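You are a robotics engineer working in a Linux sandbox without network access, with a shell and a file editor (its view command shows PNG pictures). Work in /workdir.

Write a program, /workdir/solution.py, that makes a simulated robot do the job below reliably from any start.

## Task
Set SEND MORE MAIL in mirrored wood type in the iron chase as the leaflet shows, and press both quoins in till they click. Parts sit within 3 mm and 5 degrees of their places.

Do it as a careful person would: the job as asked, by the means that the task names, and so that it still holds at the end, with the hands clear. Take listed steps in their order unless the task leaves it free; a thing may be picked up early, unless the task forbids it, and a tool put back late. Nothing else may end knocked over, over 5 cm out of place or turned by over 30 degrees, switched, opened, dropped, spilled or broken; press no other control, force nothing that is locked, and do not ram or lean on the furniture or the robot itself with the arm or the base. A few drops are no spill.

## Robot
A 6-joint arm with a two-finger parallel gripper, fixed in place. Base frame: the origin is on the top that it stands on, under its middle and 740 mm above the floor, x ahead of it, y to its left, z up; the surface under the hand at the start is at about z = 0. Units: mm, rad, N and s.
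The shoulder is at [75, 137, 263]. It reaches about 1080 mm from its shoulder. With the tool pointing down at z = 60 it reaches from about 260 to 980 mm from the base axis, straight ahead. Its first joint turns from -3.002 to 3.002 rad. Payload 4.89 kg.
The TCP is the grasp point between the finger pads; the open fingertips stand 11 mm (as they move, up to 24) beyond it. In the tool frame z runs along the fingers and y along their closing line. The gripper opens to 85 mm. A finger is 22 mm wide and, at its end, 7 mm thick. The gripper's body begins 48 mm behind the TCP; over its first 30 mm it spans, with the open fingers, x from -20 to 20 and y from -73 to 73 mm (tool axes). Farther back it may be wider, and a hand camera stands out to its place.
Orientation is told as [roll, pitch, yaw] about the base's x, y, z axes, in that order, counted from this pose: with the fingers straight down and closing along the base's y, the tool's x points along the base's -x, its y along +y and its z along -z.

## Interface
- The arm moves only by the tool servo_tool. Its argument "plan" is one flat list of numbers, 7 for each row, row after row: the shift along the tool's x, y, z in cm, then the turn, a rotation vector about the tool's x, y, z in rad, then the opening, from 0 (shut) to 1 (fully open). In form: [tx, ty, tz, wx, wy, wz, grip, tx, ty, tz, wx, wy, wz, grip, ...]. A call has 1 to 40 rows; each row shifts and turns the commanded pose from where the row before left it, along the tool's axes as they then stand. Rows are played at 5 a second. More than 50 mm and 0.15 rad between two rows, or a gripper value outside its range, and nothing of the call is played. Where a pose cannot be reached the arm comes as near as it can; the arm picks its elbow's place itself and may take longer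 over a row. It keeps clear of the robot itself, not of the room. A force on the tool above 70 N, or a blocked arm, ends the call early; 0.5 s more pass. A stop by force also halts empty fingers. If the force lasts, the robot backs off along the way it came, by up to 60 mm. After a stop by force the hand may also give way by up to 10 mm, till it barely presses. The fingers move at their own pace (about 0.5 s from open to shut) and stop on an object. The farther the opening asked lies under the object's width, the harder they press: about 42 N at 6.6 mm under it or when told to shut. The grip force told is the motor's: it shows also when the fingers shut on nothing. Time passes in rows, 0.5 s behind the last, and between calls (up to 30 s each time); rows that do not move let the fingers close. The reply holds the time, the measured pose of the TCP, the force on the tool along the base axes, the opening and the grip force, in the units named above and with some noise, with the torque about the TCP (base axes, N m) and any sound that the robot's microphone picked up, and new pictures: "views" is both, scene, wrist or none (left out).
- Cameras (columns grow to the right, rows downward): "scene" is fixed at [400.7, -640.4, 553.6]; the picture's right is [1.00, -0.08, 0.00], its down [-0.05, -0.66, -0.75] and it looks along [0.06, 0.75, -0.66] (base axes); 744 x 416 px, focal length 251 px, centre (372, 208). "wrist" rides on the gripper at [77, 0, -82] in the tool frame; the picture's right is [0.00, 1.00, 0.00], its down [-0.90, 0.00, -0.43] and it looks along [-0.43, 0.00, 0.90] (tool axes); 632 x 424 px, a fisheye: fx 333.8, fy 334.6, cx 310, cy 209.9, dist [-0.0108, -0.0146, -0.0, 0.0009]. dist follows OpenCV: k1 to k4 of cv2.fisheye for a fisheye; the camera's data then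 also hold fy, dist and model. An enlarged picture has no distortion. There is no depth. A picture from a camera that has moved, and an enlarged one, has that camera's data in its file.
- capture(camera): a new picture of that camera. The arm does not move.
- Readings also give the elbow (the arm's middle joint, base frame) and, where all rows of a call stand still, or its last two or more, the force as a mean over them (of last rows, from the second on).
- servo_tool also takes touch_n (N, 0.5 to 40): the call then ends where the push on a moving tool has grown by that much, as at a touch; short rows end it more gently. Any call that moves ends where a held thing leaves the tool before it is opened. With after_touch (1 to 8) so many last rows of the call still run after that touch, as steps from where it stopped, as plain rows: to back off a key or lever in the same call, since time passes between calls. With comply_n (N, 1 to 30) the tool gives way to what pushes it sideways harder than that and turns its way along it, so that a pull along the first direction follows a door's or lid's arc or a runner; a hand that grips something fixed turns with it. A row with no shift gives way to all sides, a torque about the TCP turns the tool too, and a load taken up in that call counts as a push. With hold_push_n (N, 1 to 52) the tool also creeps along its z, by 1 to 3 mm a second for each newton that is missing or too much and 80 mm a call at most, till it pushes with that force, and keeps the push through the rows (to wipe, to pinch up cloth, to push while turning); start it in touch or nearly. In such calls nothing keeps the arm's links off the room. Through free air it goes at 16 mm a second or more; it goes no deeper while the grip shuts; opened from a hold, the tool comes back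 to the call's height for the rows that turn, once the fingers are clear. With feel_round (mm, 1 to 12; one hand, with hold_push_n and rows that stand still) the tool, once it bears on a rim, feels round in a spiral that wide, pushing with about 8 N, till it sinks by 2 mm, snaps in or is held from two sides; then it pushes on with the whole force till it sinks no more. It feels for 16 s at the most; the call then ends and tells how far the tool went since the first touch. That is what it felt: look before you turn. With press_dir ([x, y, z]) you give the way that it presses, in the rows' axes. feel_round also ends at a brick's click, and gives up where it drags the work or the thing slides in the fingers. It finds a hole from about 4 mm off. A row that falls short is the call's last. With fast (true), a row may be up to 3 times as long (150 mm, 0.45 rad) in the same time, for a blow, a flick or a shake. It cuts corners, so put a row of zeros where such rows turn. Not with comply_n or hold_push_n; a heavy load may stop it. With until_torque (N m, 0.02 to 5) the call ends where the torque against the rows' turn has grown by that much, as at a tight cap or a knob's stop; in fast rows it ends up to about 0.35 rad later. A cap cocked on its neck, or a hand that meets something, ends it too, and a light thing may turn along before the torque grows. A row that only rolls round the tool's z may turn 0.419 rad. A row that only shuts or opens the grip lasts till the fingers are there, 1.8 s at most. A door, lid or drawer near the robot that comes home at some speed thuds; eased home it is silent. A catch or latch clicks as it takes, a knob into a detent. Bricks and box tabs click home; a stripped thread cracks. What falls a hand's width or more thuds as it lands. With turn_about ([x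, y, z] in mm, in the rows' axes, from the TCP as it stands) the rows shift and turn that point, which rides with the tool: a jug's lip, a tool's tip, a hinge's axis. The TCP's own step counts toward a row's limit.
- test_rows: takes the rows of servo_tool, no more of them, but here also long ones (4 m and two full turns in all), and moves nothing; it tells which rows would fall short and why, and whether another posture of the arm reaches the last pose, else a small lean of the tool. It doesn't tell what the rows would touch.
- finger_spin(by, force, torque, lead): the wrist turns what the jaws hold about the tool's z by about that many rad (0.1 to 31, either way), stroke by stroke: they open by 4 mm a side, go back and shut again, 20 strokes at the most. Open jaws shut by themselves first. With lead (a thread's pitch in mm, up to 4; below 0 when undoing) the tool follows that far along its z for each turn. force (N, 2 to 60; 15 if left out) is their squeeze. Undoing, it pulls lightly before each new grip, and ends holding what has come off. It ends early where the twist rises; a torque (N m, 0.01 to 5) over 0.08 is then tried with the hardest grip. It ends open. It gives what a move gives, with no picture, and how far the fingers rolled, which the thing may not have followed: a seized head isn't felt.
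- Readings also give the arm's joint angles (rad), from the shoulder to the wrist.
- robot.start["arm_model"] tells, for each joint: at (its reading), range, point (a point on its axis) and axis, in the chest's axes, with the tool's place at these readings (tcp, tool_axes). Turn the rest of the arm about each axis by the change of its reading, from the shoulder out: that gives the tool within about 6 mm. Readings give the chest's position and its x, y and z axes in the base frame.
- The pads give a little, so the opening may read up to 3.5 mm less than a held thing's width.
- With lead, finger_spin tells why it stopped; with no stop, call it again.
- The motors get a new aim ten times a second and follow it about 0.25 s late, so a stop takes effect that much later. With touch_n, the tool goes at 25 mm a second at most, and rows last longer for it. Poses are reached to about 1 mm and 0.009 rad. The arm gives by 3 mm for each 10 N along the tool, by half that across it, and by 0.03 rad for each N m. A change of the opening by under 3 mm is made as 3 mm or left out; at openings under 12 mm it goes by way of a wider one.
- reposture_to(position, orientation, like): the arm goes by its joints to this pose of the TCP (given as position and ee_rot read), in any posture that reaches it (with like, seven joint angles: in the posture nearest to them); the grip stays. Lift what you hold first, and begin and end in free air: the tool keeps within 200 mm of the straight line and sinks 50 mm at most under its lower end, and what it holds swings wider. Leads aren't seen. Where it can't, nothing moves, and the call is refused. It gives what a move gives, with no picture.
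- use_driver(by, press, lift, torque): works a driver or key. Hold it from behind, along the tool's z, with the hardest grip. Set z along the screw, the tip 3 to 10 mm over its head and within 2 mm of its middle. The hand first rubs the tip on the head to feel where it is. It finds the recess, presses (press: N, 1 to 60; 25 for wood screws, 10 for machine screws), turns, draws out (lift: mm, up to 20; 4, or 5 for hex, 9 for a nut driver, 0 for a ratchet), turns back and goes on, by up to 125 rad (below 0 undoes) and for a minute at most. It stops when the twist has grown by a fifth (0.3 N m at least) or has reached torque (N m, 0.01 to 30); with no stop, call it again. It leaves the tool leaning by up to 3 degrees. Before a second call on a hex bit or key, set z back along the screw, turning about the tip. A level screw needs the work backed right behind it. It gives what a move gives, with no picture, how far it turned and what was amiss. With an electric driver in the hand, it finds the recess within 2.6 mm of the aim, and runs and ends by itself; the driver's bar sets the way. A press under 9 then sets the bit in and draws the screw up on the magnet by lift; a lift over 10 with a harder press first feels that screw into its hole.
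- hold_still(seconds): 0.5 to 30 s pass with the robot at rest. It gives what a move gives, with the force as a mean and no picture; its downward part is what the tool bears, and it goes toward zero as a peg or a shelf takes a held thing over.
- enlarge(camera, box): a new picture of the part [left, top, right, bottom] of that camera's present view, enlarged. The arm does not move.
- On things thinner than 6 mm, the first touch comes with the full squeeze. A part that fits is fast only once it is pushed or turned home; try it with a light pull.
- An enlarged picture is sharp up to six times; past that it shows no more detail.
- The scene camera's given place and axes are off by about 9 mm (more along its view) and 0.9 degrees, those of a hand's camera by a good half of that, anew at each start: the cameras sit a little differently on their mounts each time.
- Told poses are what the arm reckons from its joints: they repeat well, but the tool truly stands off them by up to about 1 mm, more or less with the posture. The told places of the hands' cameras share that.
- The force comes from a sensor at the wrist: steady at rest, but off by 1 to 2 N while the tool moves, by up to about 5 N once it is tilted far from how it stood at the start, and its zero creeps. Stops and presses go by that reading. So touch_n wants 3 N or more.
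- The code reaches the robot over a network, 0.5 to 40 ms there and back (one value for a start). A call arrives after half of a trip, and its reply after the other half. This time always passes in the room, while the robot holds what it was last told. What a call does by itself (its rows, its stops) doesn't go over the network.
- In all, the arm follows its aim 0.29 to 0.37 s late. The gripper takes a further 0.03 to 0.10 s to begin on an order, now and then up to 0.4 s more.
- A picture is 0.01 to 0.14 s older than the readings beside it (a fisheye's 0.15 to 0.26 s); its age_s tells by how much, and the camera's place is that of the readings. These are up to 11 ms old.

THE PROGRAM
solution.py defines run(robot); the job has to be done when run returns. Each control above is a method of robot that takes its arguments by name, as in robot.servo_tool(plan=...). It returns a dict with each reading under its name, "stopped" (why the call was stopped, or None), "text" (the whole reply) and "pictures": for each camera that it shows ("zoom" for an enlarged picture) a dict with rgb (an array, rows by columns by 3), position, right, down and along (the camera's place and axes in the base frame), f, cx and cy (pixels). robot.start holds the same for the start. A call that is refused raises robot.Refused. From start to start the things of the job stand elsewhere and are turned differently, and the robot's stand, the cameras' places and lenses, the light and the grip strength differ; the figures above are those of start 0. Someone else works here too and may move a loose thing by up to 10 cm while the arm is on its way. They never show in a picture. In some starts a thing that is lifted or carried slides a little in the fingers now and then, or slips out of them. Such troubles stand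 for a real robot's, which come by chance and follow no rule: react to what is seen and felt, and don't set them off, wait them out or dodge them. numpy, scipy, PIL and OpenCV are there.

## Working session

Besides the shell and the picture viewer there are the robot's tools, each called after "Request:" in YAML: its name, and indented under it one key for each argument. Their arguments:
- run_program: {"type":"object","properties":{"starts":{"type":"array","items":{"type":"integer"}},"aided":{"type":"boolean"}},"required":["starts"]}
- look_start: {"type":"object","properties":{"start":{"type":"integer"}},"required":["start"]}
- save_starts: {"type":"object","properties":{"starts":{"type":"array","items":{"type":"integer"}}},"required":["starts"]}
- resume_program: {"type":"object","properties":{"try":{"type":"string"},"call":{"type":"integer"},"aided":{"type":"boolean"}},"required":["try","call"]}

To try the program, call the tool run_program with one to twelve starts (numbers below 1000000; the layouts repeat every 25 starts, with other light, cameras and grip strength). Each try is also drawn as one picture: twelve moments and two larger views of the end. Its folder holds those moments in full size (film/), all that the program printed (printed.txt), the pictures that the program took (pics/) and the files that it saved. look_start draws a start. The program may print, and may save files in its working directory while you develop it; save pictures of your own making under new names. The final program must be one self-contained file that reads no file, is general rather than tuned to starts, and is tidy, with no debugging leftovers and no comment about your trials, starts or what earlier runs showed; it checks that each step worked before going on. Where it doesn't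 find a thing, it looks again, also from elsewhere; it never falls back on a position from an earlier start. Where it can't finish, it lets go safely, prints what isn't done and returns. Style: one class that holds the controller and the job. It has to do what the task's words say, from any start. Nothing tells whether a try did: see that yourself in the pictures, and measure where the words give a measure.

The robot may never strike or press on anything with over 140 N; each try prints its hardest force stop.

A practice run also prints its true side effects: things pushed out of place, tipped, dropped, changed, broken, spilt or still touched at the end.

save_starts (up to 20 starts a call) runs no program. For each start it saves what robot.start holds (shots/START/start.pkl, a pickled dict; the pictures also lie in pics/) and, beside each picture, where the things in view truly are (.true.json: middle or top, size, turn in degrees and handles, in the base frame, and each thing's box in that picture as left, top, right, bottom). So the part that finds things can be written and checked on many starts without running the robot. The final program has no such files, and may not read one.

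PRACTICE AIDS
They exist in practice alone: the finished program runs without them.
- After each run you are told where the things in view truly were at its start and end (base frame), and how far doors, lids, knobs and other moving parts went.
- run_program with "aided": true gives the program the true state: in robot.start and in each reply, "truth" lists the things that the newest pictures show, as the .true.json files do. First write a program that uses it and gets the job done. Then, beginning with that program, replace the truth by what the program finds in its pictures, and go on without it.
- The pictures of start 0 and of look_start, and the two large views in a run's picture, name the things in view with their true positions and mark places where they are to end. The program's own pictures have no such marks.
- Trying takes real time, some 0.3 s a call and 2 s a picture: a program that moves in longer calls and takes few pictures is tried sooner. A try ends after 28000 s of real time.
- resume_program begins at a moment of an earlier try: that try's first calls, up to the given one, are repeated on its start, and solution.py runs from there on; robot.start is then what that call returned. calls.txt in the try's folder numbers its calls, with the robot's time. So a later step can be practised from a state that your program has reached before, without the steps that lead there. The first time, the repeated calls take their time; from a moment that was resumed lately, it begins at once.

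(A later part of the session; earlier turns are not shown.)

```bash
cd /workdir; cat src/00_head.py src/05_kit.py src/10_math.py
```

```text
"""Set SEND MORE MAIL in the iron chase as the leaflet shows, and lock it with both quoins.

Lengths are in mm, angles in rad. The chase's frame has its origin on the table under the middle of
the chase, x along the lines of type and y towards the leaflet. A part's own axes are those it has
in the finished forme.
"""
from collections import Counter
from itertools import product
from types import SimpleNamespace as Record

import cv2
import numpy as np
from scipy.ndimage import gaussian_filter, map_coordinates, maximum_filter
from scipy.optimize import least_squares
from scipy.spatial.transform import Rotation

PI = np.pi
UP = np.array([0.0, 0.0, 1.0])
TOOL_DOWN = np.diag([-1.0, 1.0, -1.0])
FULL_OPENING = 85.0
PAD_HALF_WIDTH, FINGERTIP, FINGER = 11.0, 6.5, 11.7     # a finger is thicker above its tip
TIP_CLEARANCE, HOVER, LIFT = 1.8, 55.0, 36.0
CAMERA_PLACE = np.array([77.0, 0.0, -82.0])
CAMERA_TILT = 0.445
SURVEY_HEIGHT = 400.0
FINE_STEP = 0.35

# The arm: where its first two axes cross, its links, and the offsets of its wrist.
SHOULDER = np.array([60.0, 0.0, 263.0])
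UPPER_ARM, FOREARM = 425.0, 392.0
WRIST_ASIDE, WRIST_LINK, TOOL_LENGTH = 134.0, 100.0, 242.0
HOUSING_ASIDE, HOUSING_RADIUS = 158.0, 60.0             # the shoulder's housing stands out to the arm's left

# The chase: half sizes of its opening, frame and bed plate, and the heights of its bed and rim.
INNER, OUTER, PLATE = np.array([66.5, 90.0]), np.array([80.2, 103.6]), np.array([92.5, 112.0])
BED, RIM = 6.0, 22.0

# The leaflet leans back on its stand, back to back with the stand of another kit.
STAND_HALF_WIDTH, STAND_HEIGHT, STAND_LEAN, STAND_DEPTH = 210.0, 261.0, 151.0, 225.0
STAND_SLOPE = np.array([0, STAND_LEAN, STAND_HEIGHT]) / np.hypot(STAND_LEAN, STAND_HEIGHT)
REAR_STAND_FOOT = 560.0

# Tints of the materials against the table's: log of red/green, of green/blue, and of green.
TINTS = {"table": [(0.0, 0.0, -0.2), (0.05, 0.08, -0.7)], "grey": [(0.03, -0.10, -0.4)],
         "wood": [(0.31, 0.43, -0.5), (0.26, 0.31, -0.7)], "dark": [(0.22, -0.02, -1.1), (0.12, -0.06, -0.7)],
         "pale": [(0.18, 0.20, 0.05)], "red": [(0.50, 0.23, -0.7)], "brass": [(0.28, 0.68, -0.4)]}

# The letters' widths, and the outlines of their mirrored faces as x, y pairs in half millimetres.
LETTERS = {
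    "S": (27, "-7 -39 -15 -35 -21 -28 -24 -19 -24 -8 -21 0 -16 6 -8 10 1 13 4 17 2 21 -3 21 -7 18 -7 13 -23 13 "
              "-23 20 -20 28 -14 35 -7 38 0 39 6 38 13 35 20 28 23 20 23 9 20 1 15 -5 8 -9 -3 -13 -6 -16 -4 -20 "
              "1 -21 6 -19 8 -12 24 -12 24 -19 21 -28 14 -35 6 -39"),
    "E": (24, "-21 -39 -21 -20 4 -20 4 -9 -17 -9 -17 10 4 10 4 20 -21 20 -21 39 21 39 21 -39"),
    "N": (32, "-29 -39 -29 39 -11 39 -11 6 11 39 29 39 29 -39 11 -39 11 -6 -11 -39"),
    "D": (31, "-14 -35 -24 -22 -28 0 -24 22 -14 35 2 39 28 39 28 -39 2 -39, 8 -19 8 19 -3 17 -7 12 -8 0 -7 -12 -3 -17"),
    "M": (35, "-32 -39 -32 39 -8 39 0 -1 8 39 32 39 32 -39 15 -39 15 -2 6 -39 -6 -39 -15 -2 -15 -39"),
    "O": (29, "0 -39 -10 -36 -18 -29 -24 -17 -26 0 -24 17 -18 29 -10 36 0 39 10 36 18 29 24 17 26 0 24 -17 18 -29 "
              "10 -36, 0 -20 6 -17 9 -7 9 7 6 17 0 20 -6 17 -9 7 -9 -7 -6 -17"),
    "R": (26, "-23 -39 -13 -7 -20 1 -23 10 -23 21 -18 32 -8 39 23 39 23 -39 6 -39 6 -11 3 -11 -6 -39, "
              "-4 8 6 7 6 21 -2 21 -6 15"),
    "A": (30, "27 -39 11 -39 8 -28 -8 -28 -11 -39 -27 -39 -9 39 9 39, 5 -10 0 14 -5 -10"),
    "I": (13, "-10 -39 -10 39 10 39 10 -39"),
    "L": (22, "-19 -39 -19 -18 3 -18 3 39 19 39 19 -39")}

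# The other parts' sizes and materials. A quoin is a steel block with a brass key on top.
BLANKS = {"spacer": ((14, 42, 16), "pale"), "reglet": ((114, 8.5, 16), "pale"),
          "side strip": ((17, 143, 16), "red"), "foot strip": ((131, 17, 16), "dark")}
QUOIN_BODY, QUOIN_KEY = (36, 18, 14), (24, 12, 8)
TYPE_LENGTH, TYPE_BODY, TYPE_FACE = 42.0, 20.0, 3.0
TYPE_TOP = BED + TYPE_BODY + TYPE_FACE
LINES = (("S", "E", "N", "D"), ("M", "O", "R", "E"), ("M", "A", "I", "L", "spacer"))



def unit(v):
    return v / np.maximum(np.linalg.norm(v, axis=-1, keepdims=True), 1e-9)


def dot(a, b):
    return np.sum(a * b, axis=-1)


def wrap(angle):
    return (angle + PI) % (2 * PI) - PI


def heading(angle):
    return np.stack([np.cos(angle), np.sin(angle), np.zeros_like(angle, float)], axis=-1)


def turn(axis, angle):
    """Rotation matrices about a unit axis."""
    vector = np.asarray(axis, float) * np.asarray(angle, float)[..., None]
    return Rotation.from_rotvec(vector.reshape(-1, 3)).as_matrix().reshape(vector.shape + (3,))


def turn_vector(matrix):
    return Rotation.from_matrix(matrix).as_rotvec()


def spin(angle):
    return turn(UP, angle)


def yaw_of(axes):
    return np.arctan2(axes[1, 0], axes[0, 0])


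def tool_axes(camera_side, pitch=0.0):
    """The hand pointing down, its camera to the given side; a pitch tips the fingers that way."""
    yaw = np.arctan2(-camera_side[1], -camera_side[0])
    return spin(yaw) @ TOOL_DOWN @ turn([0, 1, 0], pitch)


def tip_reach(opening):
    """How far the fingertips stand beyond the TCP."""
    return float(np.interp(opening, [0, 17, 30, 44, 60, 85], [24.1, 24.2, 23.6, 22.1, 19.2, 10.8]))


def corners(half):
    return np.array(list(product((-1, 1), repeat=3))) * half


def box_distance(points, centre, axes, half):
    """Signed distance from points to a box."""
    excess = np.abs((points - centre) @ axes) - half
    return np.linalg.norm(np.maximum(excess, 0), axis=-1) + np.minimum(excess.max(axis=-1), 0)


def stand_distance(points, stand):
    """Signed distance from points to a leaflet's stand, a wedge with its foot edge along x."""
    local = (points - stand.centre) @ stand.axes
    from_top = local[..., 1:] - [STAND_LEAN, STAND_HEIGHT]
    front, back = STAND_SLOPE[1:], unit(np.array([STAND_LEAN - STAND_DEPTH, STAND_HEIGHT]))
    profile = np.where((from_top @ front > 0) & (from_top @ back > 0), np.linalg.norm(from_top, axis=-1),
                       np.maximum(from_top @ [-front[1], front[0]], from_top @ [back[1], -back[0]]))
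    beside = np.abs(local[..., 0]) - STAND_HALF_WIDTH
    return np.hypot(np.maximum(profile, 0), np.maximum(beside, 0)) + np.minimum(np.maximum(profile, beside), 0)


def posture(position, axes):
    """The arm's angles and joint places for tool poses, given singly or as arrays."""
    fingers = axes[..., 2]
    wrist = position - TOOL_LENGTH * fingers
    offset = wrist - SHOULDER
    radius = np.maximum(np.hypot(offset[..., 0], offset[..., 1]), WRIST_ASIDE)
    base = np.arctan2(offset[..., 1], offset[..., 0]) - np.arcsin(WRIST_ASIDE / radius)
    ahead, aside = heading(base), heading(base + PI / 2)
    link = unit(np.cross(fingers, aside))
    across = np.cross(link, fingers)
    out, height = dot(offset - WRIST_LINK * link, ahead), (offset - WRIST_LINK * link)[..., 2]
    span = np.maximum(np.hypot(out, height), 1.0)
    rise = np.arctan2(height, out) + np.arccos(
        np.clip((UPPER_ARM ** 2 + span ** 2 - FOREARM ** 2) / (2 * UPPER_ARM * span), -1, 1))
    elbow = SHOULDER + UPPER_ARM * (np.cos(rise)[..., None] * ahead + np.sin(rise)[..., None] * UP)
    angles = np.stack([base, np.arctan2(link[..., 2], dot(link, ahead)), np.arcsin(dot(fingers, aside)),
                       np.arctan2(dot(np.cross(across, axes[..., 1]), fingers), dot(across, axes[..., 1]))], -1)
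    works = ((span < UPPER_ARM + FOREARM - 6) & (span > 190) & (out > 120)
             & (np.abs(angles) < [2.85, 1.45, 1.25, 2.97]).all(axis=-1))
    return Record(angles=angles, works=works, span=span, elbow=elbow, wrist=wrist, link=link, aside=aside)


def axes_at(angles):
    """The tool's axes for the angles that posture() gives: base, outward lean, side lean, roll."""
    return (spin(angles[..., 0]) @ turn([0, -1, 0], angles[..., 1]) @ turn([1, 0, 0], angles[..., 2])
            @ TOOL_DOWN @ spin(angles[..., 3]))


def hand_balls(opening):
    """Balls (x, y, z, radius) in the tool frame that cover the fingers, and the rest of the hand."""
    tip, gap = tip_reach(opening), opening / 2
    fingers, body = [], [(0, 0, -60, 30), (0, 0, -95, 42), (-25, 0, -95, 30), (83, 0, -93, 24), (55, 0, -100, 18)]
    for side in (-1, 1):
        fingers += [(x, side * (gap + 3.3), tip - 3.3, 3.6) for x in (-8.2, -4, 0, 4, 8.2)]
        fingers += [(x, side * (gap + 6.5), tip - back, 7) for x in (-4.5, 4.5) for back in (12, 20, 30)]
        body += [(0, side * (gap + 16), tip - 48, 14), (0, side * (gap / 2 + 35), -52, 20),
                 (0, side * (gap / 2 + 30), -72, 22)]
    return np.array(fingers, float), np.array(body, float)


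def arm_balls(position, axes):
    """Centres and radii of balls that cover the arm's links for an array of tool poses."""
    arm = posture(position, axes)
    fingers, aside = axes[..., 2], arm.aside
    knuckle = arm.wrist - WRIST_LINK * arm.link
    links = [(SHOULDER + HOUSING_ASIDE * aside, SHOULDER, HOUSING_RADIUS - 8, 1),
             (SHOULDER + 138 * aside, arm.elbow + 138 * aside, 52, 14),
             (arm.elbow + 138 * aside, arm.elbow - 10 * aside, 60, 5),
             (arm.elbow + 7 * aside, knuckle - 127 * aside, 44, 13),
             (knuckle - 150 * aside, knuckle, 43, 6),
             (knuckle - 25 * arm.link, arm.wrist, 43, 5),
             (arm.wrist - 25 * fingers, position - 125 * fingers, 44, 6)]
    centres = [a + (b - a) * t for a, b, _, count in links for t in np.linspace(0, 1, count)]
    radii = [radius for _, _, radius, count in links for _ in range(count)]
    return np.stack(centres, axis=-2), np.array(radii, float), arm.works


def stack(poses):
    return np.array([pose[0] for pose in poses]), np.array([pose[1] for pose in poses])


def line(start, end, step=40.0):
    """Poses on the straight line between two (position, axes) pairs, the first left out."""
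    vector = turn_vector(end[1] @ start[1].T)
    angle = np.linalg.norm(vector)
    count = int(max(1, np.ceil(np.linalg.norm(end[0] - start[0]) / step), np.ceil(angle / 0.12)))
    t = np.arange(1, count + 1) / count
    return start[0] + t[:, None] * (end[0] - start[0]), turn(unit(vector), t * angle) @ start[1]


def sweep(start, end):
    """Like line(), but turning the wrist's joints evenly, the long way round if need be."""
    first, last = posture(*start).angles, posture(*end).angles
    change = np.abs(last - first)
    angle = change[1] + change[2] + abs((last - first) @ [1, 0, 0, -1]) + 0.5 * change[0]
    count = int(max(1, np.ceil(np.linalg.norm(end[0] - start[0]) / 40), np.ceil(angle / 0.13)))
    t = np.arange(1, count + 1)[:, None] / count
    return start[0] + t * (end[0] - start[0]), axes_at(first + t * (last - first))


def halfway(positions, axes):
    """The poses in the middle between neighbouring ones."""
    turns = turn_vector(axes[1:] @ axes[:-1].transpose(0, 2, 1))
    return (positions[1:] + positions[:-1]) / 2, Rotation.from_rotvec(turns / 2).as_matrix() @ axes[:-1]
```

```bash
cd /workdir; cat src/20_vision_math.py src/25_parts.py
```

```text
def project(view, points):
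    """Pixel indices (column, row) of points in a view."""
    local = (points - view.position) @ view.axes
    x, y, z = local[..., 0], local[..., 1], local[..., 2]
    if view.dist is None:
        scale = 1 / np.maximum(z, 1e-3)
    else:
        radius = np.maximum(np.hypot(x, y), 1e-9)
        angle = np.arctan2(radius, z)
        scale = angle * np.polyval(np.r_[view.dist[::-1], 1], angle ** 2) / radius
    return np.stack([view.fx * x * scale + view.cx - 0.5, view.fy * y * scale + view.cy - 0.5], axis=-1)


def remounted(view, mount):
    """The view with its camera shifted and turned from where it was told to be."""
    position, axes = view.told
    return Record(**{**vars(view), "position": position + axes @ mount[:3],
                     "axes": axes @ Rotation.from_rotvec(mount[3:]).as_matrix()})


def clear_of_hand(view, position, axes, opening):
    """The pixels of a hand camera's view that show the room."""
    free = np.ones(view.rgb.shape[:2], np.uint8)
    if view.dist is not None:
        free = cv2.circle(0 * free, (int(view.cx), int(view.cy)), 335, 1, -1)
    ring = np.stack([np.cos(np.arange(12) * PI / 6), np.sin(np.arange(12) * PI / 6)], axis=-1)
    for *place, radius in np.concatenate(hand_balls(opening)):
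        if place[0] < 40 and place[2] > -60:
            centre = position + axes @ place
            across = np.linalg.svd((centre - view.position)[None])[2][1:]
            outline = project(view, centre + 1.1 * radius * ring @ across)
            cv2.fillConvexPoly(free, np.clip(outline, -5000, 5000).astype(np.int32), 0)
    return free > 0


def sample(image, pixels):
    """Image values at pixel positions, linearly interpolated."""
    where = [pixels[..., 1], pixels[..., 0]]
    if image.ndim == 2:
        return map_coordinates(image, where, order=1, mode="nearest")
    return np.stack([map_coordinates(image[..., k], where, order=1, mode="nearest")
                     for k in range(image.shape[2])], axis=-1)


def is_seen(view, pixels):
    """Whether pixels lie in the picture and clear of the hand."""
    rows, columns = view.free.shape
    u, v = np.rint(pixels[..., 0]), np.rint(pixels[..., 1])
    inside = (u >= 1) & (u < columns - 1) & (v >= 1) & (v < rows - 1)
    return inside & view.free[np.clip(v, 0, rows - 1).astype(int), np.clip(u, 0, columns - 1).astype(int)]


def level_grid(centre, yaw, size, step):
    """Points of a level rectangle; columns run along its x axis, rows along its y axis."""
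    x, y = np.meshgrid(*[(np.arange(n) - (n - 1) / 2) * step for n in np.rint(np.array(size) / step).astype(int)])
    return np.asarray(centre, float) + x[..., None] * heading(yaw) + y[..., None] * heading(yaw + PI / 2)


def rectify(view, grid):
    """The view's colours on a grid of points, and where these are seen."""
    pixels = project(view, grid)
    seen = is_seen(view, pixels)
    pixels = np.clip(pixels, -10, 5000).astype(np.float32)
    return cv2.remap(view.rgb, pixels, None, cv2.INTER_LINEAR, borderMode=cv2.BORDER_REPLICATE), seen


def log_grey(rgb):
    return np.log(rgb.mean(axis=-1) + 8).astype(np.float32)


def chase_candidates(view, centre, size, step, yaws):
    """Places where a view shows a dark frame of the chase's size: (score, centre, yaw), best first."""
    found = []
    middle = (INNER + OUTER) / 2
    for yaw in yaws:
        grid = level_grid([centre[0], centre[1], 16], yaw, (size, size), step)
        rgb, seen = rectify(view, grid)
        grey, sides = log_grey(rgb), []
        for axis in (0, 1):
            window = [max(1, int(6 / step))] * 2
            window[1 - axis] = int(1.8 * INNER[1 - axis] / step)
            band = cv2.blur(grey, tuple(window))
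            band[cv2.blur(seen.astype(np.float32), tuple(window)) < 0.7] = np.nan
            for sign in (-1, 1):
                on, inside, outside = (np.roll(band, -sign * round((middle[axis] + shift) / step), 1 - axis)
                                       for shift in (0, -22, 22))
                sides.append(np.clip(np.nan_to_num(np.minimum(inside, outside) - on), -1, 0.6))
        score = (np.mean(sides, axis=0) + np.min(sides, axis=0)) / 2
        score = cv2.GaussianBlur(score, (0, 0), 1.0)
        peaks = np.argwhere((score == maximum_filter(score, int(60 / step))) & (score > 0.05))
        found += [(float(score[r, c]), grid[r, c] * [1, 1, 0], yaw) for r, c in peaks]
    kept = []
    for candidate in sorted(found, key=lambda c: -c[0]):
        if all(np.linalg.norm(candidate[1] - other[1]) > 60 for other in kept):
            kept.append(candidate)
    return kept


def chase_edges(eye, with_bed=False):
    """The frame's edges as seen from a place in the chase's frame: points, and normals towards the lighter side."""
    points, normals = [], []
    for axis, sign in product((0, 1), (-1, 1)):
        offset = sign * eye[axis]
        edges = [(OUTER, RIM, 1, offset < OUTER[axis]), (INNER, RIM, -1, offset > INNER[axis]),
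                 (INNER, RIM, 1, offset < INNER[axis] - 0.25 * eye[2] and not with_bed),
                 (OUTER, BED, 1, offset > OUTER[axis] and with_bed), (INNER, BED, -1, offset < INNER[axis] and with_bed)]
        for half, height, lighter, _ in filter(lambda edge: edge[3], edges):
            line = np.full((21, 3), height - 0.15)
            line[:, axis] = sign * half[axis]
            line[:, 1 - axis] = np.linspace(-0.85, 0.85, 21) * INNER[1 - axis]
            points.append(line)
            normals.append(np.tile(np.eye(3)[axis] * sign * lighter, (21, 1)))
    return np.concatenate(points), np.concatenate(normals)


def edge_pixels(view, image, points, normals, reach):
    """Where the image rises most steeply along each normal, and which of these places count."""
    shifts = np.linspace(-reach, reach, 41)
    pixels = project(view, points[:, None] + shifts[:, None] * normals[:, None])
    slope = gaussian_filter(sample(image, pixels), (0, 1.5), order=(0, 1), mode="nearest")
    best = np.clip(slope.argmax(axis=1), 1, 39)
    before, peak, after = (slope[np.arange(len(best)), best + k] for k in (-1, 0, 1))
    fraction = np.clip((after - before) / np.maximum(2 * (2 * peak - before - after), 1e-9), -0.5, 0.5)
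    shift = shifts[best] + fraction * (shifts[1] - shifts[0])
    good = is_seen(view, pixels).all(axis=1) & (best > 1) & (best < 39) & (peak > 0.15 * np.median(peak))
    return project(view, points + shift[:, None] * normals), good


def edge_misfit(view, points, normals, pixels):
    """How far found edge pixels lie from the edges through these points, in mm along the normals."""
    here = project(view, points)
    along = unit(project(view, points + np.cross(UP, normals)) - here)
    across = np.stack([-along[:, 1], along[:, 0]], axis=-1)
    return dot(pixels - here, across) / dot(project(view, points + normals) - here, across)


def sighting_misfit(view, sighting, centre, axes):
    points, normals, pixels = sighting
    return edge_misfit(view, centre + points @ axes.T, normals @ axes.T, pixels)


def sight_chase(view, chase, reach):
    """The chase's edges as found near where they are expected: points, normals and pixels."""
    points, normals = chase_edges((view.position - chase.centre) @ chase.axes)
    reach += np.linalg.norm(view.position - chase.centre) / view.fx
    pixels, good = edge_pixels(view, log_grey(view.rgb), chase.centre + points @ chase.axes.T,
                               normals @ chase.axes.T, reach)
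    return points[good], normals[good], pixels[good]


def match_chase(view, guess):
    """Where the chase's edges match a view best near a guess, and the share of them that does."""
    grey = cv2.GaussianBlur(log_grey(view.rgb), (0, 0), 1.0)
    points, normals = (column[::2] for column in chase_edges((view.position - guess.centre) @ guess.axes, True))
    pose = np.r_[guess.centre, yaw_of(guess.axes)]
    shifts = np.array(list(product(range(-8, 9), range(-8, 9), (-1, 0, 1), (-1, 0, 1))))
    for margin, step in ((4, [2.5, 2.5, 0, 0.11]), (3, [2.5, 2.5, 8, 0.04]), (2, [0.7, 0.7, 4, 0.015]),
                         (1.5, [0.3, 0.3, 2, 0.005])):
        poses = pose + shifts * step
        inside, outside = (project(view, poses[:, None, :3] + (points + s * normals) @ spin(-poses[:, 3]))
                           for s in (-margin, margin))
        contrast = np.clip((sample(grey, outside) - sample(grey, inside)) / 0.25, -1, 1) * is_seen(view, outside)
        pose = poses[contrast.mean(axis=1).argmax()]
    return Record(centre=pose[:3], axes=spin(pose[3]), score=contrast.mean(axis=1).max())


def fit_mount(views, matches, chase, trust):
    """The camera's mount and the chase's place that explain the chase's edges in all views."""
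    def misfit(p):
        centre = np.r_[p[6:8], chase.centre[2]]
        return np.concatenate([sighting_misfit(remounted(view, p[:6]), sighting, centre, spin(p[8]))
                               for view, sighting in zip(views, sightings)]
                              + [np.repeat((p - first) * weights, 100)])

    sightings = [sight_chase(view, match, 2.5) for view, match in zip(views, matches)]
    pose = first = np.r_[np.zeros(6), chase.centre[:2], yaw_of(chase.axes)]
    weights = np.r_[[0.002] * 3, [1] * 3, trust, trust, 150 * trust]
    for scale in (2.0, 0.6, 0.3):
        fit = least_squares(misfit, pose, loss="cauchy", f_scale=scale, x_scale=[1, 1, 1] + [0.005] * 3 + [1, 1, 0.01])
        pose = fit.x
        found = Record(centre=np.r_[pose[6:8], chase.centre[2]], axes=spin(pose[8]))
        sightings = [sight_chase(remounted(view, pose[:6]), found, 2.0) for view in views]
    return pose[:6], found, np.percentile(np.abs(fit.fun[:-900]), 70)


def fit_stand(views, frame, poses):
    """The best match for a leaflet's white margin, near any of the poses (x, y, yaw) in a frame: (score, stand)."""
    tints = [cv2.GaussianBlur(np.log(view.rgb + 8), (0, 0), 0.8) for view in views]
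    across, up = np.linspace(-200, 200, 24)[:, None] * [1, 0, 0], np.linspace(15, 285, 12)[:, None] * STAND_SLOPE
    points = np.concatenate([across, up + [STAND_HALF_WIDTH, 0, 0], up - [STAND_HALF_WIDTH, 0, 0]])
    inwards = np.repeat([STAND_SLOPE, [-1, 0, 0], [1, 0, 0]], [24, 12, 12], axis=0)
    poses = np.array(list(poses))
    for margin, step in ((6, [3, 2, 0.01]), (3, [1, 0.7, 0.003]), (2.5, [0, 0, 0])):
        axes = frame.axes @ spin(poses[:, 2])
        centres = frame.centre + (axes[:, :, :2] @ poses[:, :2, None])[..., 0]
        score = 0
        for view, tint in zip(views, tints):
            inside, outside = (project(view, centres[:, None] + (points + s * inwards) @ axes.transpose(0, 2, 1))
                               for s in (margin, -margin))
            change = sample(tint, inside) - sample(tint, outside)
            contrast = np.clip(change @ [10, -20, 10], -1, 1) + np.clip(2.5 * np.abs(change[..., 1]), 0, 0.5)
            score = score + (contrast * (is_seen(view, inside) & is_seen(view, outside))).mean(axis=1) / len(views)
        best = score.argmax()
        poses = poses[best] + np.array(list(product(range(-4, 5), repeat=3))) * step
    return score[best], Record(centre=centres[best], axes=axes[best])


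def describe(name):
    """A kind of part: its blocks (middle, half size, material) about the middle of its body, and its face."""
    face, upper = [], None
    if name in LETTERS:
        width, outlines = LETTERS[name]
        body, material = (width, TYPE_LENGTH, TYPE_BODY), "wood"
        upper = (width - 3, TYPE_LENGTH - 3, TYPE_FACE), "ink"
        face = [np.array(outline.split(), float).reshape(-1, 2) / 2 for outline in outlines.split(",")]
    elif name in BLANKS:
        body, material = BLANKS[name]
    else:
        body, material, upper = QUOIN_BODY, "grey", (QUOIN_KEY, "brass")
    half = np.array(body) / 2
    blocks = [(np.zeros(3), half, material)]
    if upper:
        blocks.append((UP * (half[2] + upper[0][2] / 2), np.array(upper[0]) / 2, upper[1]))
    alike = [np.eye(3)] + [spin(PI)] * (name not in LETTERS or name in "NOI")
    if name in BLANKS:
        alike += [turn([1, 0, 0], PI), turn([0, 1, 0], PI)]
    points = np.concatenate([middle + corners(size) for middle, size, _ in blocks])
    along = np.eye(3)[half.argmax()]
    rings = [corners(half * (1 - along)) + t * half * along for t in np.linspace(-0.8, 0.8, int(half.max() / 6))]
    outline = np.unique(np.concatenate([points] + rings), axis=0)
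    return Record(name=name, half=half, blocks=blocks, face=face, alike=alike, corners=points, outline=outline,
                  radius=np.linalg.norm(points, axis=1).max())


KINDS = {name: describe(name) for name in [*LETTERS, *BLANKS, "quoin"]}

# The ways to lie on a level top: upright, on either long side, on either end, and face down.
RESTS = [np.eye(3), turn([1, 0, 0], PI / 2), turn([1, 0, 0], -PI / 2), turn([0, 1, 0], PI / 2),
         turn([0, 1, 0], -PI / 2), turn([1, 0, 0], PI)]


def lay_out():
    """The slots of the forme in the leaflet's order: the kind of part, and its middle in the chase's frame."""
    slots, top = [], INNER[1]

    def add(name, x, y):
        slots.append(Record(number=len(slots), kind=KINDS[name], centre=np.array([x, y, BED + KINDS[name].half[2]])))

    for names in (LINES[0], ["reglet"], LINES[1], ["reglet"], LINES[2]):
        right = INNER[0]
        for name in names:
            add(name, right - KINDS[name].half[0], top - KINDS[name].half[1])
            right -= 2 * KINDS[name].half[0]
        top -= 2 * KINDS[names[0]].half[1]
    add("side strip", right - KINDS["side strip"].half[0], INNER[1] - KINDS["side strip"].half[1])
    add("foot strip", 0.0, top - KINDS["foot strip"].half[1])
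    top -= 2 * KINDS["foot strip"].half[1]
    for sign in (1, -1):
        add("quoin", sign * INNER[0] / 2, (top - INNER[1]) / 2)
    return slots


SLOTS = lay_out()


def flips_needed(kind, up, depth=3):
    """How many quarter turns in the hand bring a part upright, given its axis that points up."""
    if any((alike @ up)[2] > 0.9 for alike in kind.alike):
        return 0
    if depth == 0:
        return 9
    closings = [axis for axis, half in zip(np.eye(3), kind.half) if abs(axis @ up) < 0.5 and half < 30]
    return 1 + min(flips_needed(kind, sign * np.cross(axis, up), depth - 1) for axis in closings for sign in (1, -1))


def usual_rests(kind):
    return {"reglet": RESTS[1:2], "quoin": RESTS[:2]}.get(kind.name, RESTS[:1])


def all_rests(kind):
    return [RESTS[k] for k in ((0, 1, 3) if kind.name in BLANKS else (0, 1, 3, 5) if kind.name == "quoin" else range(6))]


def resting(kind, axes, place, floor):
    """A part that lies above a place on a level floor."""
    return Record(kind=kind, axes=axes, centre=np.r_[place[:2], floor - (kind.corners @ axes[2]).min()])


def moved(part, shift=0.0, rotation=None):
    return Record(**{**vars(part), "centre": part.centre + shift,
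                     "axes": part.axes if rotation is None else rotation @ part.axes})


def levelled(axes):
    """The nearest axes of which one stands upright."""
    up = axes[:, np.abs(axes[2]).argmax()]
    up = up * np.sign(up[2])
    return turn(unit(np.cross(up, UP)), np.arccos(min(up[2], 1.0))) @ axes


def in_hand(part, grip):
    """A part's pose in the frame of the tool that grips it."""
    return Record(kind=part.kind, centre=(part.centre - grip.position) @ grip.axes, axes=grip.axes.T @ grip.part_axes)


def setting_way(kind):
    """How a part is held to be set: the axis that the fingers close along, its width there, the place of
    the fingertips in its frame, and how far short of its slot it is let down."""
    half = kind.half
    clear_of_neighbour = min(0.0, half[0] - PAD_HALF_WIDTH - 2)
    closing, tips, short = {"reglet": (1, (0, 0, 4), 18), "spacer": (1, (clear_of_neighbour, 0, 4), 17),
                            "side strip": (0, (0, -12, 10.5), 24), "foot strip": (1, (0, 0, 10.5), 9),
                            "quoin": (1, (0, 0, 17), 0)}.get(kind.name, (1, (clear_of_neighbour, 0, 11.5), 11))
    width = QUOIN_KEY[1] if kind.name == "quoin" else 2 * half[closing]
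    return Record(closing=closing, width=width, tips=np.array(tips, float) - half[2] * UP, short=short)


def boxes_of(part):
    return [(part.centre + part.axes @ middle, part.axes, half) for middle, half, _ in part.kind.blocks]


def tint_of(rgb):
    red, green, blue = np.moveaxis(np.log(rgb + 4), -1, 0)
    return np.stack([red - green, green - blue, green], axis=-1)


def table_tint(view, expected):
    """The tint that the table has in this view's light."""
    tints = tint_of(cv2.blur(view.rgb, (5, 5))[::5, ::5][view.free[::5, ::5]])
    off = tints - expected
    near = (np.abs(off) < [0.08, 0.09, 1.0]).all(axis=1) & (off[:, 1] - off[:, 0] > -0.07)
    return np.median(tints[near], axis=0) if near.mean() > 0.1 else expected


def make_canvas(view, centre, size, step, axes=None):
    """A view laid onto a plane, with how well each point of it matches each material, from -1 to 1."""
    axes = np.eye(3) if axes is None else axes
    span = (np.arange(int(size / step)) - int(size / step) // 2) * step
    rgb, seen = rectify(view, centre + span[:, None] * axes[:, 0] + span[:, None, None] * axes[:, 1])
    tints = tint_of(cv2.GaussianBlur(rgb, (0, 0), 0.8)) - view.tint.astype(np.float32)
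    distances = np.stack([np.min([(tints - np.float32(tint)) ** 2 @ np.float32([1, 0.6, 0.004]) for tint in samples], 0)
                          for samples in TINTS.values()]) ** 0.5
    nearest, second = np.partition(distances, 1, axis=0)[:2]
    margins = np.clip((np.where(distances == nearest, second, nearest) - distances) / 0.03, -1, 1)
    matches = dict(zip(TINTS, margins))
    matches["ink"] = np.where(np.maximum(matches["dark"], matches["grey"]) > 0, matches["dark"].clip(0.4), matches["dark"])
    matches["wood"] = np.maximum(matches["wood"], np.minimum(matches["pale"], 0.0))
    return Record(eye=view.position, corner=centre + span[0] * (axes[:, 0] + axes[:, 1]), axes=axes, step=step,
                  seen=seen, matches={name: (match * seen).astype(np.float32) for name, match in matches.items()})


def on_canvas(canvas, points):
    """Where points appear on a canvas, as (column, row)."""
    eye, local = (canvas.eye - canvas.corner) @ canvas.axes, (points - canvas.corner) @ canvas.axes
    return (eye[:2] + (local[:, :2] - eye[:2]) * (eye[2] / (eye[2] - local[:, 2:]))) / canvas.step


def paint(canvas, part, tops_only=False):
    """How a part would look on a canvas: a layer for each of its blocks, and the place of their first pixel."""
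    kind = part.kind
    outline = on_canvas(canvas, part.centre + kind.corners @ part.axes.T)
    first = np.floor(outline.min(axis=0)).astype(int) - 1
    layers = np.zeros((*np.ceil(outline.max(axis=0) - first + 2).astype(int).clip(1, 2000)[::-1], 2), np.uint8)
    eye = (canvas.eye - part.centre) @ part.axes

    def fixed(points):
        return np.rint((on_canvas(canvas, part.centre + points @ part.axes.T) - first) * 16).astype(np.int32)

    for k in sorted(range(len(kind.blocks)), reverse=bool(eye[2] < kind.half[2])):
        middle, half, material = kind.blocks[k]
        points, colour = middle + corners(half), 255.0 * np.eye(2)[k]
        top = points[(points - middle) @ part.axes[2] > 0]
        if k and kind.face and eye[2] > 0.3 * np.linalg.norm(eye):
            for height in middle[2] + half[2] * np.array([-1, 0, 1]):
                cv2.fillPoly(layers, [fixed(np.c_[loop, np.full(len(loop), height)]) for loop in kind.face],
                             colour, cv2.LINE_AA, 4)
            continue
        if not tops_only:
            faint = 0.15 if material == "grey" else 1.0
            cv2.fillConvexPoly(layers, cv2.convexHull(fixed(points)), faint * colour, cv2.LINE_AA, 4)
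        if tops_only or material == "grey":
            cv2.fillConvexPoly(layers, cv2.convexHull(fixed(top)), colour, cv2.LINE_AA, 4)
    return layers.astype(np.float32) / 255, first


def cut_out(image, first, shape):
    """The piece of an image that begins at (column, row), with zeros where it overhangs."""
    shift = np.float32([[1, 0, -first[0]], [0, 1, -first[1]]])
    return cv2.warpAffine(image, shift, shape[1::-1], flags=cv2.INTER_NEAREST)


def silhouette(canvas, part, margin):
    """The places of a canvas that a part covers, with a margin round it."""
    mask = np.zeros(canvas.seen.shape, np.uint8)
    outline = on_canvas(canvas, part.centre + part.kind.corners @ part.axes.T)
    hull = cv2.convexHull(np.rint(np.clip(outline, -5000, 5000)).astype(np.int32))
    cv2.fillConvexPoly(mask, hull, 1)
    cv2.polylines(mask, [hull], True, 1, 1 + int(2 * margin / canvas.step))
    return mask > 0


def erase(canvas, part):
    covered = silhouette(canvas, part, 0.5)
    for match in canvas.matches.values():
        match[covered] = -0.5


def agreement(canvas, part, tops_only=False):
    """The area on which a canvas bears a part out less that on which it does not, and the part's whole area."""
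    layers, first = paint(canvas, part, tops_only)
    score = sum(float(np.sum(layers[..., k] * cut_out(canvas.matches[material], first, layers.shape)))
                for k, (_, _, material) in enumerate(part.kind.blocks))
    return score * canvas.step ** 2, float(layers.sum()) * canvas.step ** 2


def seen_area(canvas, part):
    layers, first = paint(canvas, part)
    return float(np.sum(layers.sum(axis=-1) * cut_out(canvas.seen.astype(np.float32), first, layers.shape))) * canvas.step ** 2


def is_fragment(canvas, part):
    """Whether what looks like the spacer is a piece of something longer."""
    return part.kind.name == "spacer" and max(agreement(canvas, moved(part, shift * part.axes[:, 1]))[0]
                                              for shift in (-10, 10)) > 0.8 * part.score


def refine(canvas, part, shifts, pivots, reach=1.6, tops_only=False):
    """The best pose near a part's, shifting it along some directions and turning it about others."""
    best, area = agreement(canvas, part, tops_only)
    for step in reach / 2.0 ** np.arange(int(np.log2(reach / 0.1)) + 1):
        changes = [(s * step * shift, None) for shift in shifts for s in (1, -1)]
        changes += [(0.0, turn(pivot, s * step / part.kind.radius)) for pivot in pivots for s in (1, -1)]
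        for _ in range(6):
            before = best
            for change in changes:
                trial = moved(part, *change)
                score, trial_area = agreement(canvas, trial, tops_only)
                if score > best:
                    part, best, area = trial, score, trial_area
            if best == before:
                break
    return Record(**{**vars(part), "score": best, "quality": best / area})


def refine_lying(canvas, part, reach=1.6, tops_only=False):
    level = part.axes.T[np.argsort(np.abs(part.axes[2]))[:2]]
    return refine(canvas, part, level, [UP], reach, tops_only)


def identify(canvas, place, reach, floor, kinds, rests):
    """The part that best explains a level canvas within reach of a place, or None."""
    shrink = max(1, round(1.5 / canvas.step))
    coarse = Record(**{**vars(canvas), "step": canvas.step * shrink,
                       "corner": canvas.corner + (shrink - 1) / 2 * canvas.step * np.array([1, 1, 0])})
    matches = {name: cv2.resize(match, None, fx=1 / shrink, fy=1 / shrink, interpolation=cv2.INTER_AREA)
               for name, match in canvas.matches.items()}
    margin, found = int(reach / coarse.step) + 1, []
    near = np.rint(on_canvas(coarse, place[None])[0]).astype(int) - margin - 6
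    amounts = {name: cut_out(match.clip(0), near, (2 * margin + 12,) * 2).sum() * coarse.step ** 2
               for name, match in matches.items()}
    for kind in kinds:
        if amounts["brass" if kind.name == "quoin" else kind.blocks[0][2]] < 12:
            continue
        for rest in rests(kind):
            trials = []
            full_turn = not any(np.allclose(spin(PI) @ rest, rest @ alike) for alike in kind.alike)
            for yaw in np.arange(0, PI * (1 + full_turn), 4.0 / kind.radius):
                part = resting(kind, spin(yaw) @ rest, place, floor)
                layers, first = paint(coarse, part)
                scores = sum(cv2.matchTemplate(cut_out(matches[material], first - margin, tuple(np.add(layers.shape, 2 * margin))),
                                               np.ascontiguousarray(layers[..., k]), cv2.TM_CCORR)
                             for k, (_, _, material) in enumerate(kind.blocks))
                _, score, _, (column, row) = cv2.minMaxLoc(scores)
                nearer = 1 - (part.centre[2] - canvas.corner[2]) / (canvas.eye[2] - canvas.corner[2])
                trials.append((score, moved(part, np.r_[column - margin, row - margin, 0] * coarse.step * nearer)))
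            found.append(max(trials, key=lambda trial: trial[0]))
    finalists = [refine_lying(canvas, part) for _, part in sorted(found, key=lambda trial: -trial[0])[:4]]
    finalists += [refine_lying(canvas, moved(part, rotation=spin(PI))) for part in finalists[:2] if part.kind.face]
    return max(finalists, key=lambda part: part.score, default=None)
```

```bash
cd /workdir; cat src/30_class.py src/50_handle.py
```

```text
class Compositor:
    """Drives the robot, and sets the forme with it."""

    def __init__(self, robot):
        self.robot = robot
        self.reading = robot.start
        self.position, self.axes = self.measured()      # the pose that the arm was last told
        self.opening = FULL_OPENING                     # the opening that the fingers were last told
        self.mount = np.zeros(6)                        # how the hand camera sits off its given place
        self.table = 0.0
        self.chase = None
        self.stands = []
        self.tint = None                                # the table's tint
        self.lens = None                                # the hand camera's data, in the tool's frame
        self.loose = []                                 # the parts that are known to lie about
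        self.forme = {}                                 # the parts that are set, by the number of their slot
        self.held = None                                # the part in the hand, in the tool's frame
        self.spread = []                                # places where parts have lain on the table
        self.random = np.random.default_rng(0)

    # ------------------------------------------------------------------ moving

    def measured(self):
        axes = Rotation.from_euler("xyz", self.reading["ee_rot"]).as_matrix() @ TOOL_DOWN
        return np.array(self.reading["position"], float), axes

    def rows(self, positions, axes):
        """The plan rows that lead from the present pose through the given ones."""
        from_positions = np.concatenate([[self.position], positions[:-1]])
        from_axes = np.concatenate([[self.axes], axes[:-1]])
        shifts = np.einsum("nji,nj->ni", from_axes, positions - from_positions) / 10
        turns = turn_vector(from_axes.transpose(0, 2, 1) @ axes)
        return np.column_stack([shifts, turns, np.full(len(shifts), self.opening / FULL_OPENING)])

    def play(self, positions, axes, **options):
        """Moves through the poses. Returns why the arm stopped early, or None."""
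        for first in range(0, len(positions), 40):
            leg, leg_axes = positions[first:first + 40], axes[first:first + 40]
            self.reading = self.robot.servo_tool(plan=self.rows(leg, leg_axes).ravel().tolist(), **options)
            position, measured_axes = self.measured()
            stopped = self.reading["stopped"]
            if not stopped:
                error, twist = position - leg[-1], turn_vector(measured_axes @ leg_axes[-1].T)
                trust = 1.0 if np.linalg.norm(error) > 1.6 else 0.3 * (np.linalg.norm(leg[-1] - self.position) > 12)
                self.position = leg[-1] + trust * error
                self.axes = measured_axes if np.linalg.norm(twist) > 0.014 else leg_axes[-1]
            elif "row's line" in stopped and np.allclose(leg_axes, self.axes):
                way = unit(leg[-1] - self.position)
                self.position = self.position + way * dot(position - self.position, way)
                return stopped
            else:
                self.position, self.axes = position, measured_axes
                return stopped
        return None

    def move(self, position, axes=None, step=40.0, **options):
        """Goes in a straight line. Returns why the arm stopped early, or None."""
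        end = (position, self.axes if axes is None else axes)
        return self.play(*line((self.position, self.axes), end, step), **options)

    def rest(self, rows=1):
        return self.play(np.tile(self.position, (rows, 1)), np.tile(self.axes, (rows, 1, 1)))

    def touch(self, shift, force=3.0):
        """Goes slowly by the shift till something is felt. Returns whether it was."""
        return self.move(self.position + shift, step=2.0, touch_n=force) is not None

    def set_opening(self, opening):
        if opening != self.opening:
            self.opening = opening
            self.rest()

    # ------------------------------------------------------------------ keeping clear

    def in_chase(self, x, y, z):
        return self.chase.centre + self.chase.axes @ [x, y, z]

    def stand_distance(self, points):
        """Distance from points to the leaflet stands; till they are found, to wherever they might be."""
        if not self.stands:
            return points[..., 2] - STAND_HEIGHT + 200 * (np.hypot(points[..., 0], points[..., 1]) < 260)
        return np.min([stand_distance(points, stand) for stand in self.stands], axis=0)

    def fixtures(self):
        """Boxes (centre, axes, half size) for the robot's foot plate and the chase."""
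        boxes = [(np.array([0.0, -37, 0]), np.eye(3), np.array([145.0, 182, 102]))]
        if self.chase is not None:
            boxes.append((self.chase.centre, self.chase.axes, np.r_[PLATE, BED]))
            for axis, sign in product((0, 1), (-1, 1)):
                centre, half = np.zeros(3), np.r_[OUTER, RIM]
                centre[axis], half[axis] = sign * (OUTER + INNER)[axis] / 2, (OUTER - INNER)[axis] / 2
                boxes.append((self.in_chase(*centre), self.chase.axes, half))
        return boxes

    def obstacles(self):
        return self.fixtures() + [box for part in self.loose + list(self.forme.values()) for box in boxes_of(part)]

    def slack(self, positions, axes, opening=None, laden=True):
        """For each pose, the room that the arm, the hand and what it holds have to spare."""
        fingers, body = hand_balls(self.opening if opening is None else opening)
        balls = [fingers + [0, 0, 0, 0.5], body + [0, 0, 0, 3]]
        if laden and self.held is not None:
            outline = self.held.centre + self.held.kind.outline @ self.held.axes.T
            balls.append(np.c_[outline, np.full(len(outline), 2.0)])
        balls = np.concatenate(balls)
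        links, link_radii, works = arm_balls(positions, axes)
        centres = np.concatenate([positions[:, None] + balls[:, :3] @ axes.transpose(0, 2, 1), links], axis=1)
        radii = np.r_[balls[:, 3], link_radii + 2]
        gap = np.minimum(centres[..., 2] - self.table, self.stand_distance(centres) - 3)
        low = centres[..., 2] - radii < 160
        points, nearest = centres[low], gap[low]
        for centre, box_axes, half in self.obstacles():
            near = np.abs(points - centre).max(axis=1) < np.linalg.norm(half) + 90
            nearest[near] = np.minimum(nearest[near], box_distance(points[near], centre, box_axes, half))
        gap[low] = nearest
        return np.where(works, (gap - radii).min(axis=1), -100.0)

    def route(self, start, end):
        """Poses that lead from one pose to another with room to spare, or None."""
        needed = min(10.0, self.slack(*stack([start, end])).min() - 0.5)
        lowest = max(start[0][2], end[0][2])
        for attempt in range(400):
            height = lowest + (0, 25, 60, 130, 220, 330)[attempt % 6] * (1 - lowest / 520)
            stops = [start] + [(np.r_[p[:2], height], a) for p, a in (start, end)] + [end]
            if attempt >= 3 and attempt not in (9, 10, 11):
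                spread = self.random.normal(size=(2, 3)) * [1, 1, 0.3] * min(60 + 3 * attempt, 220)
                angles = np.linspace(posture(*start).angles, posture(*end).angles, 5)[[1, 3]]
                angles[:, 1:3] *= self.random.random()
                places = np.linspace(stops[1][0], stops[2][0], 5)[[1, 3]] + spread
                stops[2:2] = zip(places, axes_at(angles))
                if attempt % 4 == 0:
                    stops = stops[:1] + stops[2:4] + stops[5:]
            legs = [sweep(a, b) for a, b in zip(stops, stops[1:])]
            positions, axes = (np.concatenate(column) for column in zip(*legs))
            if self.slack(positions, axes).min() >= needed and self.slack(*halfway(positions, axes)).min() >= needed:
                return positions, axes
        return None

    def travel_to_any(self, poses):
        """Goes to the first of the poses to which there is a clear way, and rests there. Returns whether it did."""
        for pose in poses[:4]:
            path = self.route((self.position, self.axes), pose)
            if path is not None:
                stopped = self.play(*(np.concatenate([column, column[-1:], column[-1:]]) for column in path))
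                if stopped:
                    raise RuntimeError("the arm was stopped on its way: " + stopped)
                return True
        return False

    def travel(self, position, axes):
        if not self.travel_to_any([(position, axes)]):
            raise RuntimeError("there is no clear way for the arm")

    # ------------------------------------------------------------------ choosing grips

    def approachable(self, grips):
        """Those of the grips that the open hand can reach and lift from, the best first."""
        kept = []
        for opening in {grip.opening for grip in grips}:
            group = [grip for grip in grips if grip.opening == opening]
            positions, axes = stack([(grip.position, grip.axes) for grip in group])
            fingers = axes[..., 2]
            room = np.min([self.slack(positions + shift, axes, opening, laden=False) - needed for shift, needed in
                           ((0, 0), (-20 * fingers, 0), (-HOVER * fingers, 3), (LIFT * UP, 1))], axis=0)
            effort = np.abs(posture(positions, axes).angles[:, 3] - posture(self.position, self.axes).angles[3])
            kept += [(grip.cost + 0.03 * turning, grip) for grip, spare, turning in zip(group, room, effort) if spare >= 0]
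        return [grip for _, grip in sorted(kept, key=lambda entry: entry[0])]

    def setting_grips(self, part, slot):
        """The upright grips by which a part can go straight into its slot."""
        way, grips = setting_way(slot.kind), []
        for alike, sign, spare in product(part.kind.alike, (1, -1), (14, 7)):
            axes = part.axes @ alike
            if axes[2, 2] > 0.9:
                local = tool_axes(sign * np.eye(3)[1 - way.closing])
                offset = way.tips + tip_reach(way.width) * UP
                grips.append(Record(position=part.centre + axes @ offset, axes=axes @ local, width=way.width,
                                    opening=max(way.width, 2 * part.kind.half[way.closing]) + spare, part_axes=axes,
                                    cost=1 / spare, end=(self.in_chase(*(slot.centre + offset + [0, -way.short, 26])),
                                                         self.chase.axes @ local)))
        if not grips:
            return []
        ends = stack([grip.end for grip in grips])
        starts = stack([(grip.position, grip.axes) for grip in grips])
        room = np.minimum(self.slack(*ends, way.width + 6), 30 + self.slack(ends[0] - 26 * UP, ends[1], 0.0))
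        for grip, turning in zip(grips, np.abs(posture(*ends).angles - posture(*starts).angles)[:, 3]):
            grip.cost += 0.03 * turning
        return self.approachable([grip for grip, spare in zip(grips, room) if spare > 0])

    def shifting_grips(self, part, flip):
        """Grips by which a part can be laid down elsewhere, as it lies or a quarter turn nearer to upright."""
        kind, grips = part.kind, []
        floor = part.centre[2] + (kind.corners @ part.axes[2]).min()
        pad = np.array([(x, 0, -back) for x in np.linspace(-10, 10, 9) for back in np.arange(1.0, 30, 2.5)])
        pitches = np.radians([45, 55, 62, 38, -38] if flip else [0, 12, 25, 38, 50, 60, -15, -30])
        for closing, sign, pitch in product(range(3), (1, -1), pitches):
            width = 2 * kind.half[closing]
            if abs(part.axes[2, closing]) > 0.5 or width > 60:
                continue
            side = np.cross(UP, sign * part.axes[:, closing])
            axes, end_pitch = tool_axes(side, pitch), pitch - flip * np.sign(pitch) * PI / 2
            up = part.axes.T @ axes @ tool_axes(side, end_pitch)[2]
            if flip and flips_needed(kind, up) >= flips_needed(kind, part.axes[2]):
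                continue
            balls = np.concatenate(hand_balls(width))
            length, height = np.abs(side @ part.axes) @ kind.half, np.abs(part.axes[2]) @ kind.half
            lowest = floor + TIP_CLEARANCE + PAD_HALF_WIDTH * abs(np.sin(pitch))
            heights = np.r_[lowest + np.array([0, 4, 8]), part.centre[2] + np.array([-8, 10, 30])[:3 * (height > 30)]]
            for along, tip_height in product(np.linspace(-length, length, 9 if length > 30 else 13), heights):
                tip = np.r_[(part.centre + along * side)[:2], tip_height]
                touching = (tip + pad @ axes.T - part.centre) @ part.axes
                touching = touching[(np.abs(touching) < kind.half).all(axis=1)]
                position = tip - tip_reach(width) * axes[:, 2]
                clearance = ((position + balls[:, :3] @ axes.T - part.centre) @ part.axes @ up - balls[:, 3]).min()
                if len(touching) >= 5 and clearance > (kind.corners @ up).min() + TIP_CLEARANCE - 0.4:
                    cost = (6 / len(touching) + np.linalg.norm(touching.mean(axis=0)) / 50 + 0.6 * (pitch < 0)
                            + 0.8 * max(abs(pitch), abs(end_pitch)))
                    grips += [Record(position=position, axes=axes, width=width, opening=width + spare,
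                                     part_axes=part.axes, end_pitch=end_pitch, cost=cost + 3 / spare) for spare in (14, 8)]
        return self.approachable(grips)

    def next_grips(self, part, slot):
        """The grips that bring a part nearer to being set."""
        if flips_needed(part.kind, part.axes[2]):
            return self.shifting_grips(part, flip=True)
        return self.setting_grips(part, slot)

    def landing(self, held, grip, near, slot):
        """A hand pose that lays a held part on a free spot of the table from where it can go on, or None."""
        outline = cv2.convexHull(np.float32(self.spread + [self.chase.centre[:2]]))
        spots = level_grid(self.chase.centre, yaw_of(self.chase.axes), (1000, 700), 35).reshape(-1, 3)
        spots = spots[[cv2.pointPolygonTest(outline, (x, y), True) > 10 for x, y, _ in spots]]
        room = np.min([box_distance(spots, *box) for box in self.obstacles()] + [self.stand_distance(spots)], axis=0)
        cost = (np.linalg.norm(spots - near, axis=1) / 6 + np.linalg.norm(spots - self.chase.centre, axis=1) / 6
                + np.abs(np.linalg.norm(spots, axis=1) - 640) / 3 - 2 * room.clip(max=110))
        axes = np.array([tool_axes(heading(yaw), grip.end_pitch) for yaw in np.arange(16) * PI / 8])
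        for spot in [spots[k] for k in np.argsort(cost) if room[k] > 35][:25]:
            lying = [resting(held.kind, levelled(tool @ held.axes), spot, self.table) for tool in axes]
            positions = np.array([part.centre for part in lying]) - axes @ held.centre
            spare = np.min([self.slack(positions + shift, axes, grip.width + 14, laden=False) - needed for shift, needed in
                            ((6 * UP, 5), (-HOVER * axes[..., 2], 8), (LIFT * UP, 8))], axis=0)
            angles = posture(positions, axes).angles
            effort = np.abs(angles - posture(grip.position, grip.axes).angles) @ [1, 1, 1, 1] + np.abs(angles[:, 2])
            for k in [k for k in np.argsort(effort) if spare[k] > 0][:5]:
                points = lying[k].centre + held.kind.outline @ lying[k].axes.T
                if min(box_distance(points, *box).min() for box in self.obstacles()) > 15 and self.next_grips(lying[k], slot):
                    return positions[k], axes[k]
        return None

    def choose_grip(self, part, slot):
        """The grip to take a part by, with the pose to lay it down in unless it can go straight into its slot."""
        upright = not flips_needed(part.kind, part.axes[2])
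        for grip in self.setting_grips(part, slot)[:1] if upright else []:
            return Record(**vars(grip), landing=None)
        for flip in (True, False)[upright:]:
            for grip in self.shifting_grips(part, flip)[:12:4]:
                others, self.loose = self.loose, [other for other in self.loose if other is not part]
                landing = self.landing(in_hand(part, grip), grip, part.centre, slot)
                self.loose = others
                if landing is not None:
                    return Record(**vars(grip), landing=landing)
        return None

    # ------------------------------------------------------------------ handling parts

    def pick(self, part, grip):
        """Goes over a part, looks at it again, and lifts it. Returns the grip as made, or None if it is gone."""
        self.opening = grip.opening
        self.travel(grip.position - HOVER * grip.axes[:, 2], grip.axes)
        found = self.look_again(part)
        if found is None:
            return None
        rotation = found.axes @ part.axes.T
        if np.linalg.norm(turn_vector(rotation)) > 0.3:
            return None
        grip = Record(**{**vars(grip), "position": found.centre + rotation @ (grip.position - part.centre),
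                         "axes": rotation @ grip.axes, "part_axes": rotation @ grip.part_axes})
        if self.slack(grip.position[None], grip.axes[None])[0] < -2:
            return None
        self.move(grip.position - 27 * grip.axes[:, 2], grip.axes)
        if self.move(grip.position, step=5.0, touch_n=5.0):
            self.move(self.position - 35 * self.axes[:, 2])
            raise RuntimeError(f"the fingers met something on their way to the {part.kind.name}")
        self.set_opening(max(grip.width - 9, 0.0))
        self.rest(2)
        if not -3.5 < self.reading["opening"] - grip.width < 1.5:
            self.set_opening(grip.opening)
            self.move(self.position - HOVER * self.axes[:, 2])
            raise RuntimeError(f"the {part.kind.name} was not gripped properly")
        position, axes = self.measured()
        self.forget(found)
        self.held = in_hand(found, Record(position=position, axes=axes, part_axes=grip.part_axes))
        self.held.centre[1], self.held.opening = 0.0, self.reading["opening"]
        self.held.axes = grip.axes.T @ grip.part_axes
        self.move(self.position + LIFT * UP, step=15.0)
        self.check_held()
        return grip

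    def held_part(self):
        """Where the held part is in the room."""
        position, axes = self.measured()
        return Record(kind=self.held.kind, centre=position + axes @ self.held.centre, axes=axes @ self.held.axes)

    def check_held(self):
        if self.reading["opening"] < self.held.opening - 3:
            raise RuntimeError(f"the {self.held.kind.name} slipped out of the fingers")

    def look_at_held(self):
        """Finds how the held part sits between the fingers now."""
        self.check_held()
        part, (position, axes) = self.held_part(), self.measured()
        view = self.zoom(part.centre + part.kind.corners @ part.axes.T, 12)
        canvas = make_canvas(view, part.centre, 2 * part.kind.radius + 80, FINE_STEP, view.axes @ spin(0.3))
        found = refine(canvas, part, axes.T[[0, 2]], [axes[:, 1]], reach=3.2)
        self.on_held(view, canvas, part, found)

    def on_held(self, *arguments):
        pass

    def release(self, spare):
        """Opens the fingers by a little. Returns the part, as it was held."""
        part, opening = self.held_part(), self.held.opening + spare
        self.held = None
        self.set_opening(opening)
        self.rest(2)
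        return part

    def lay_down(self, position, axes):
        """Lays the held part on the table and draws the hand back."""
        self.travel(position + LIFT * UP, axes)
        self.look_at_held()
        self.move(position + 9 * UP)
        self.touch(-12 * UP)
        self.check_held()
        part = self.release(14)
        self.note(resting(part.kind, levelled(part.axes), part.centre, self.table))
        self.move(self.position - HOVER * self.axes[:, 2], step=15.0)
```

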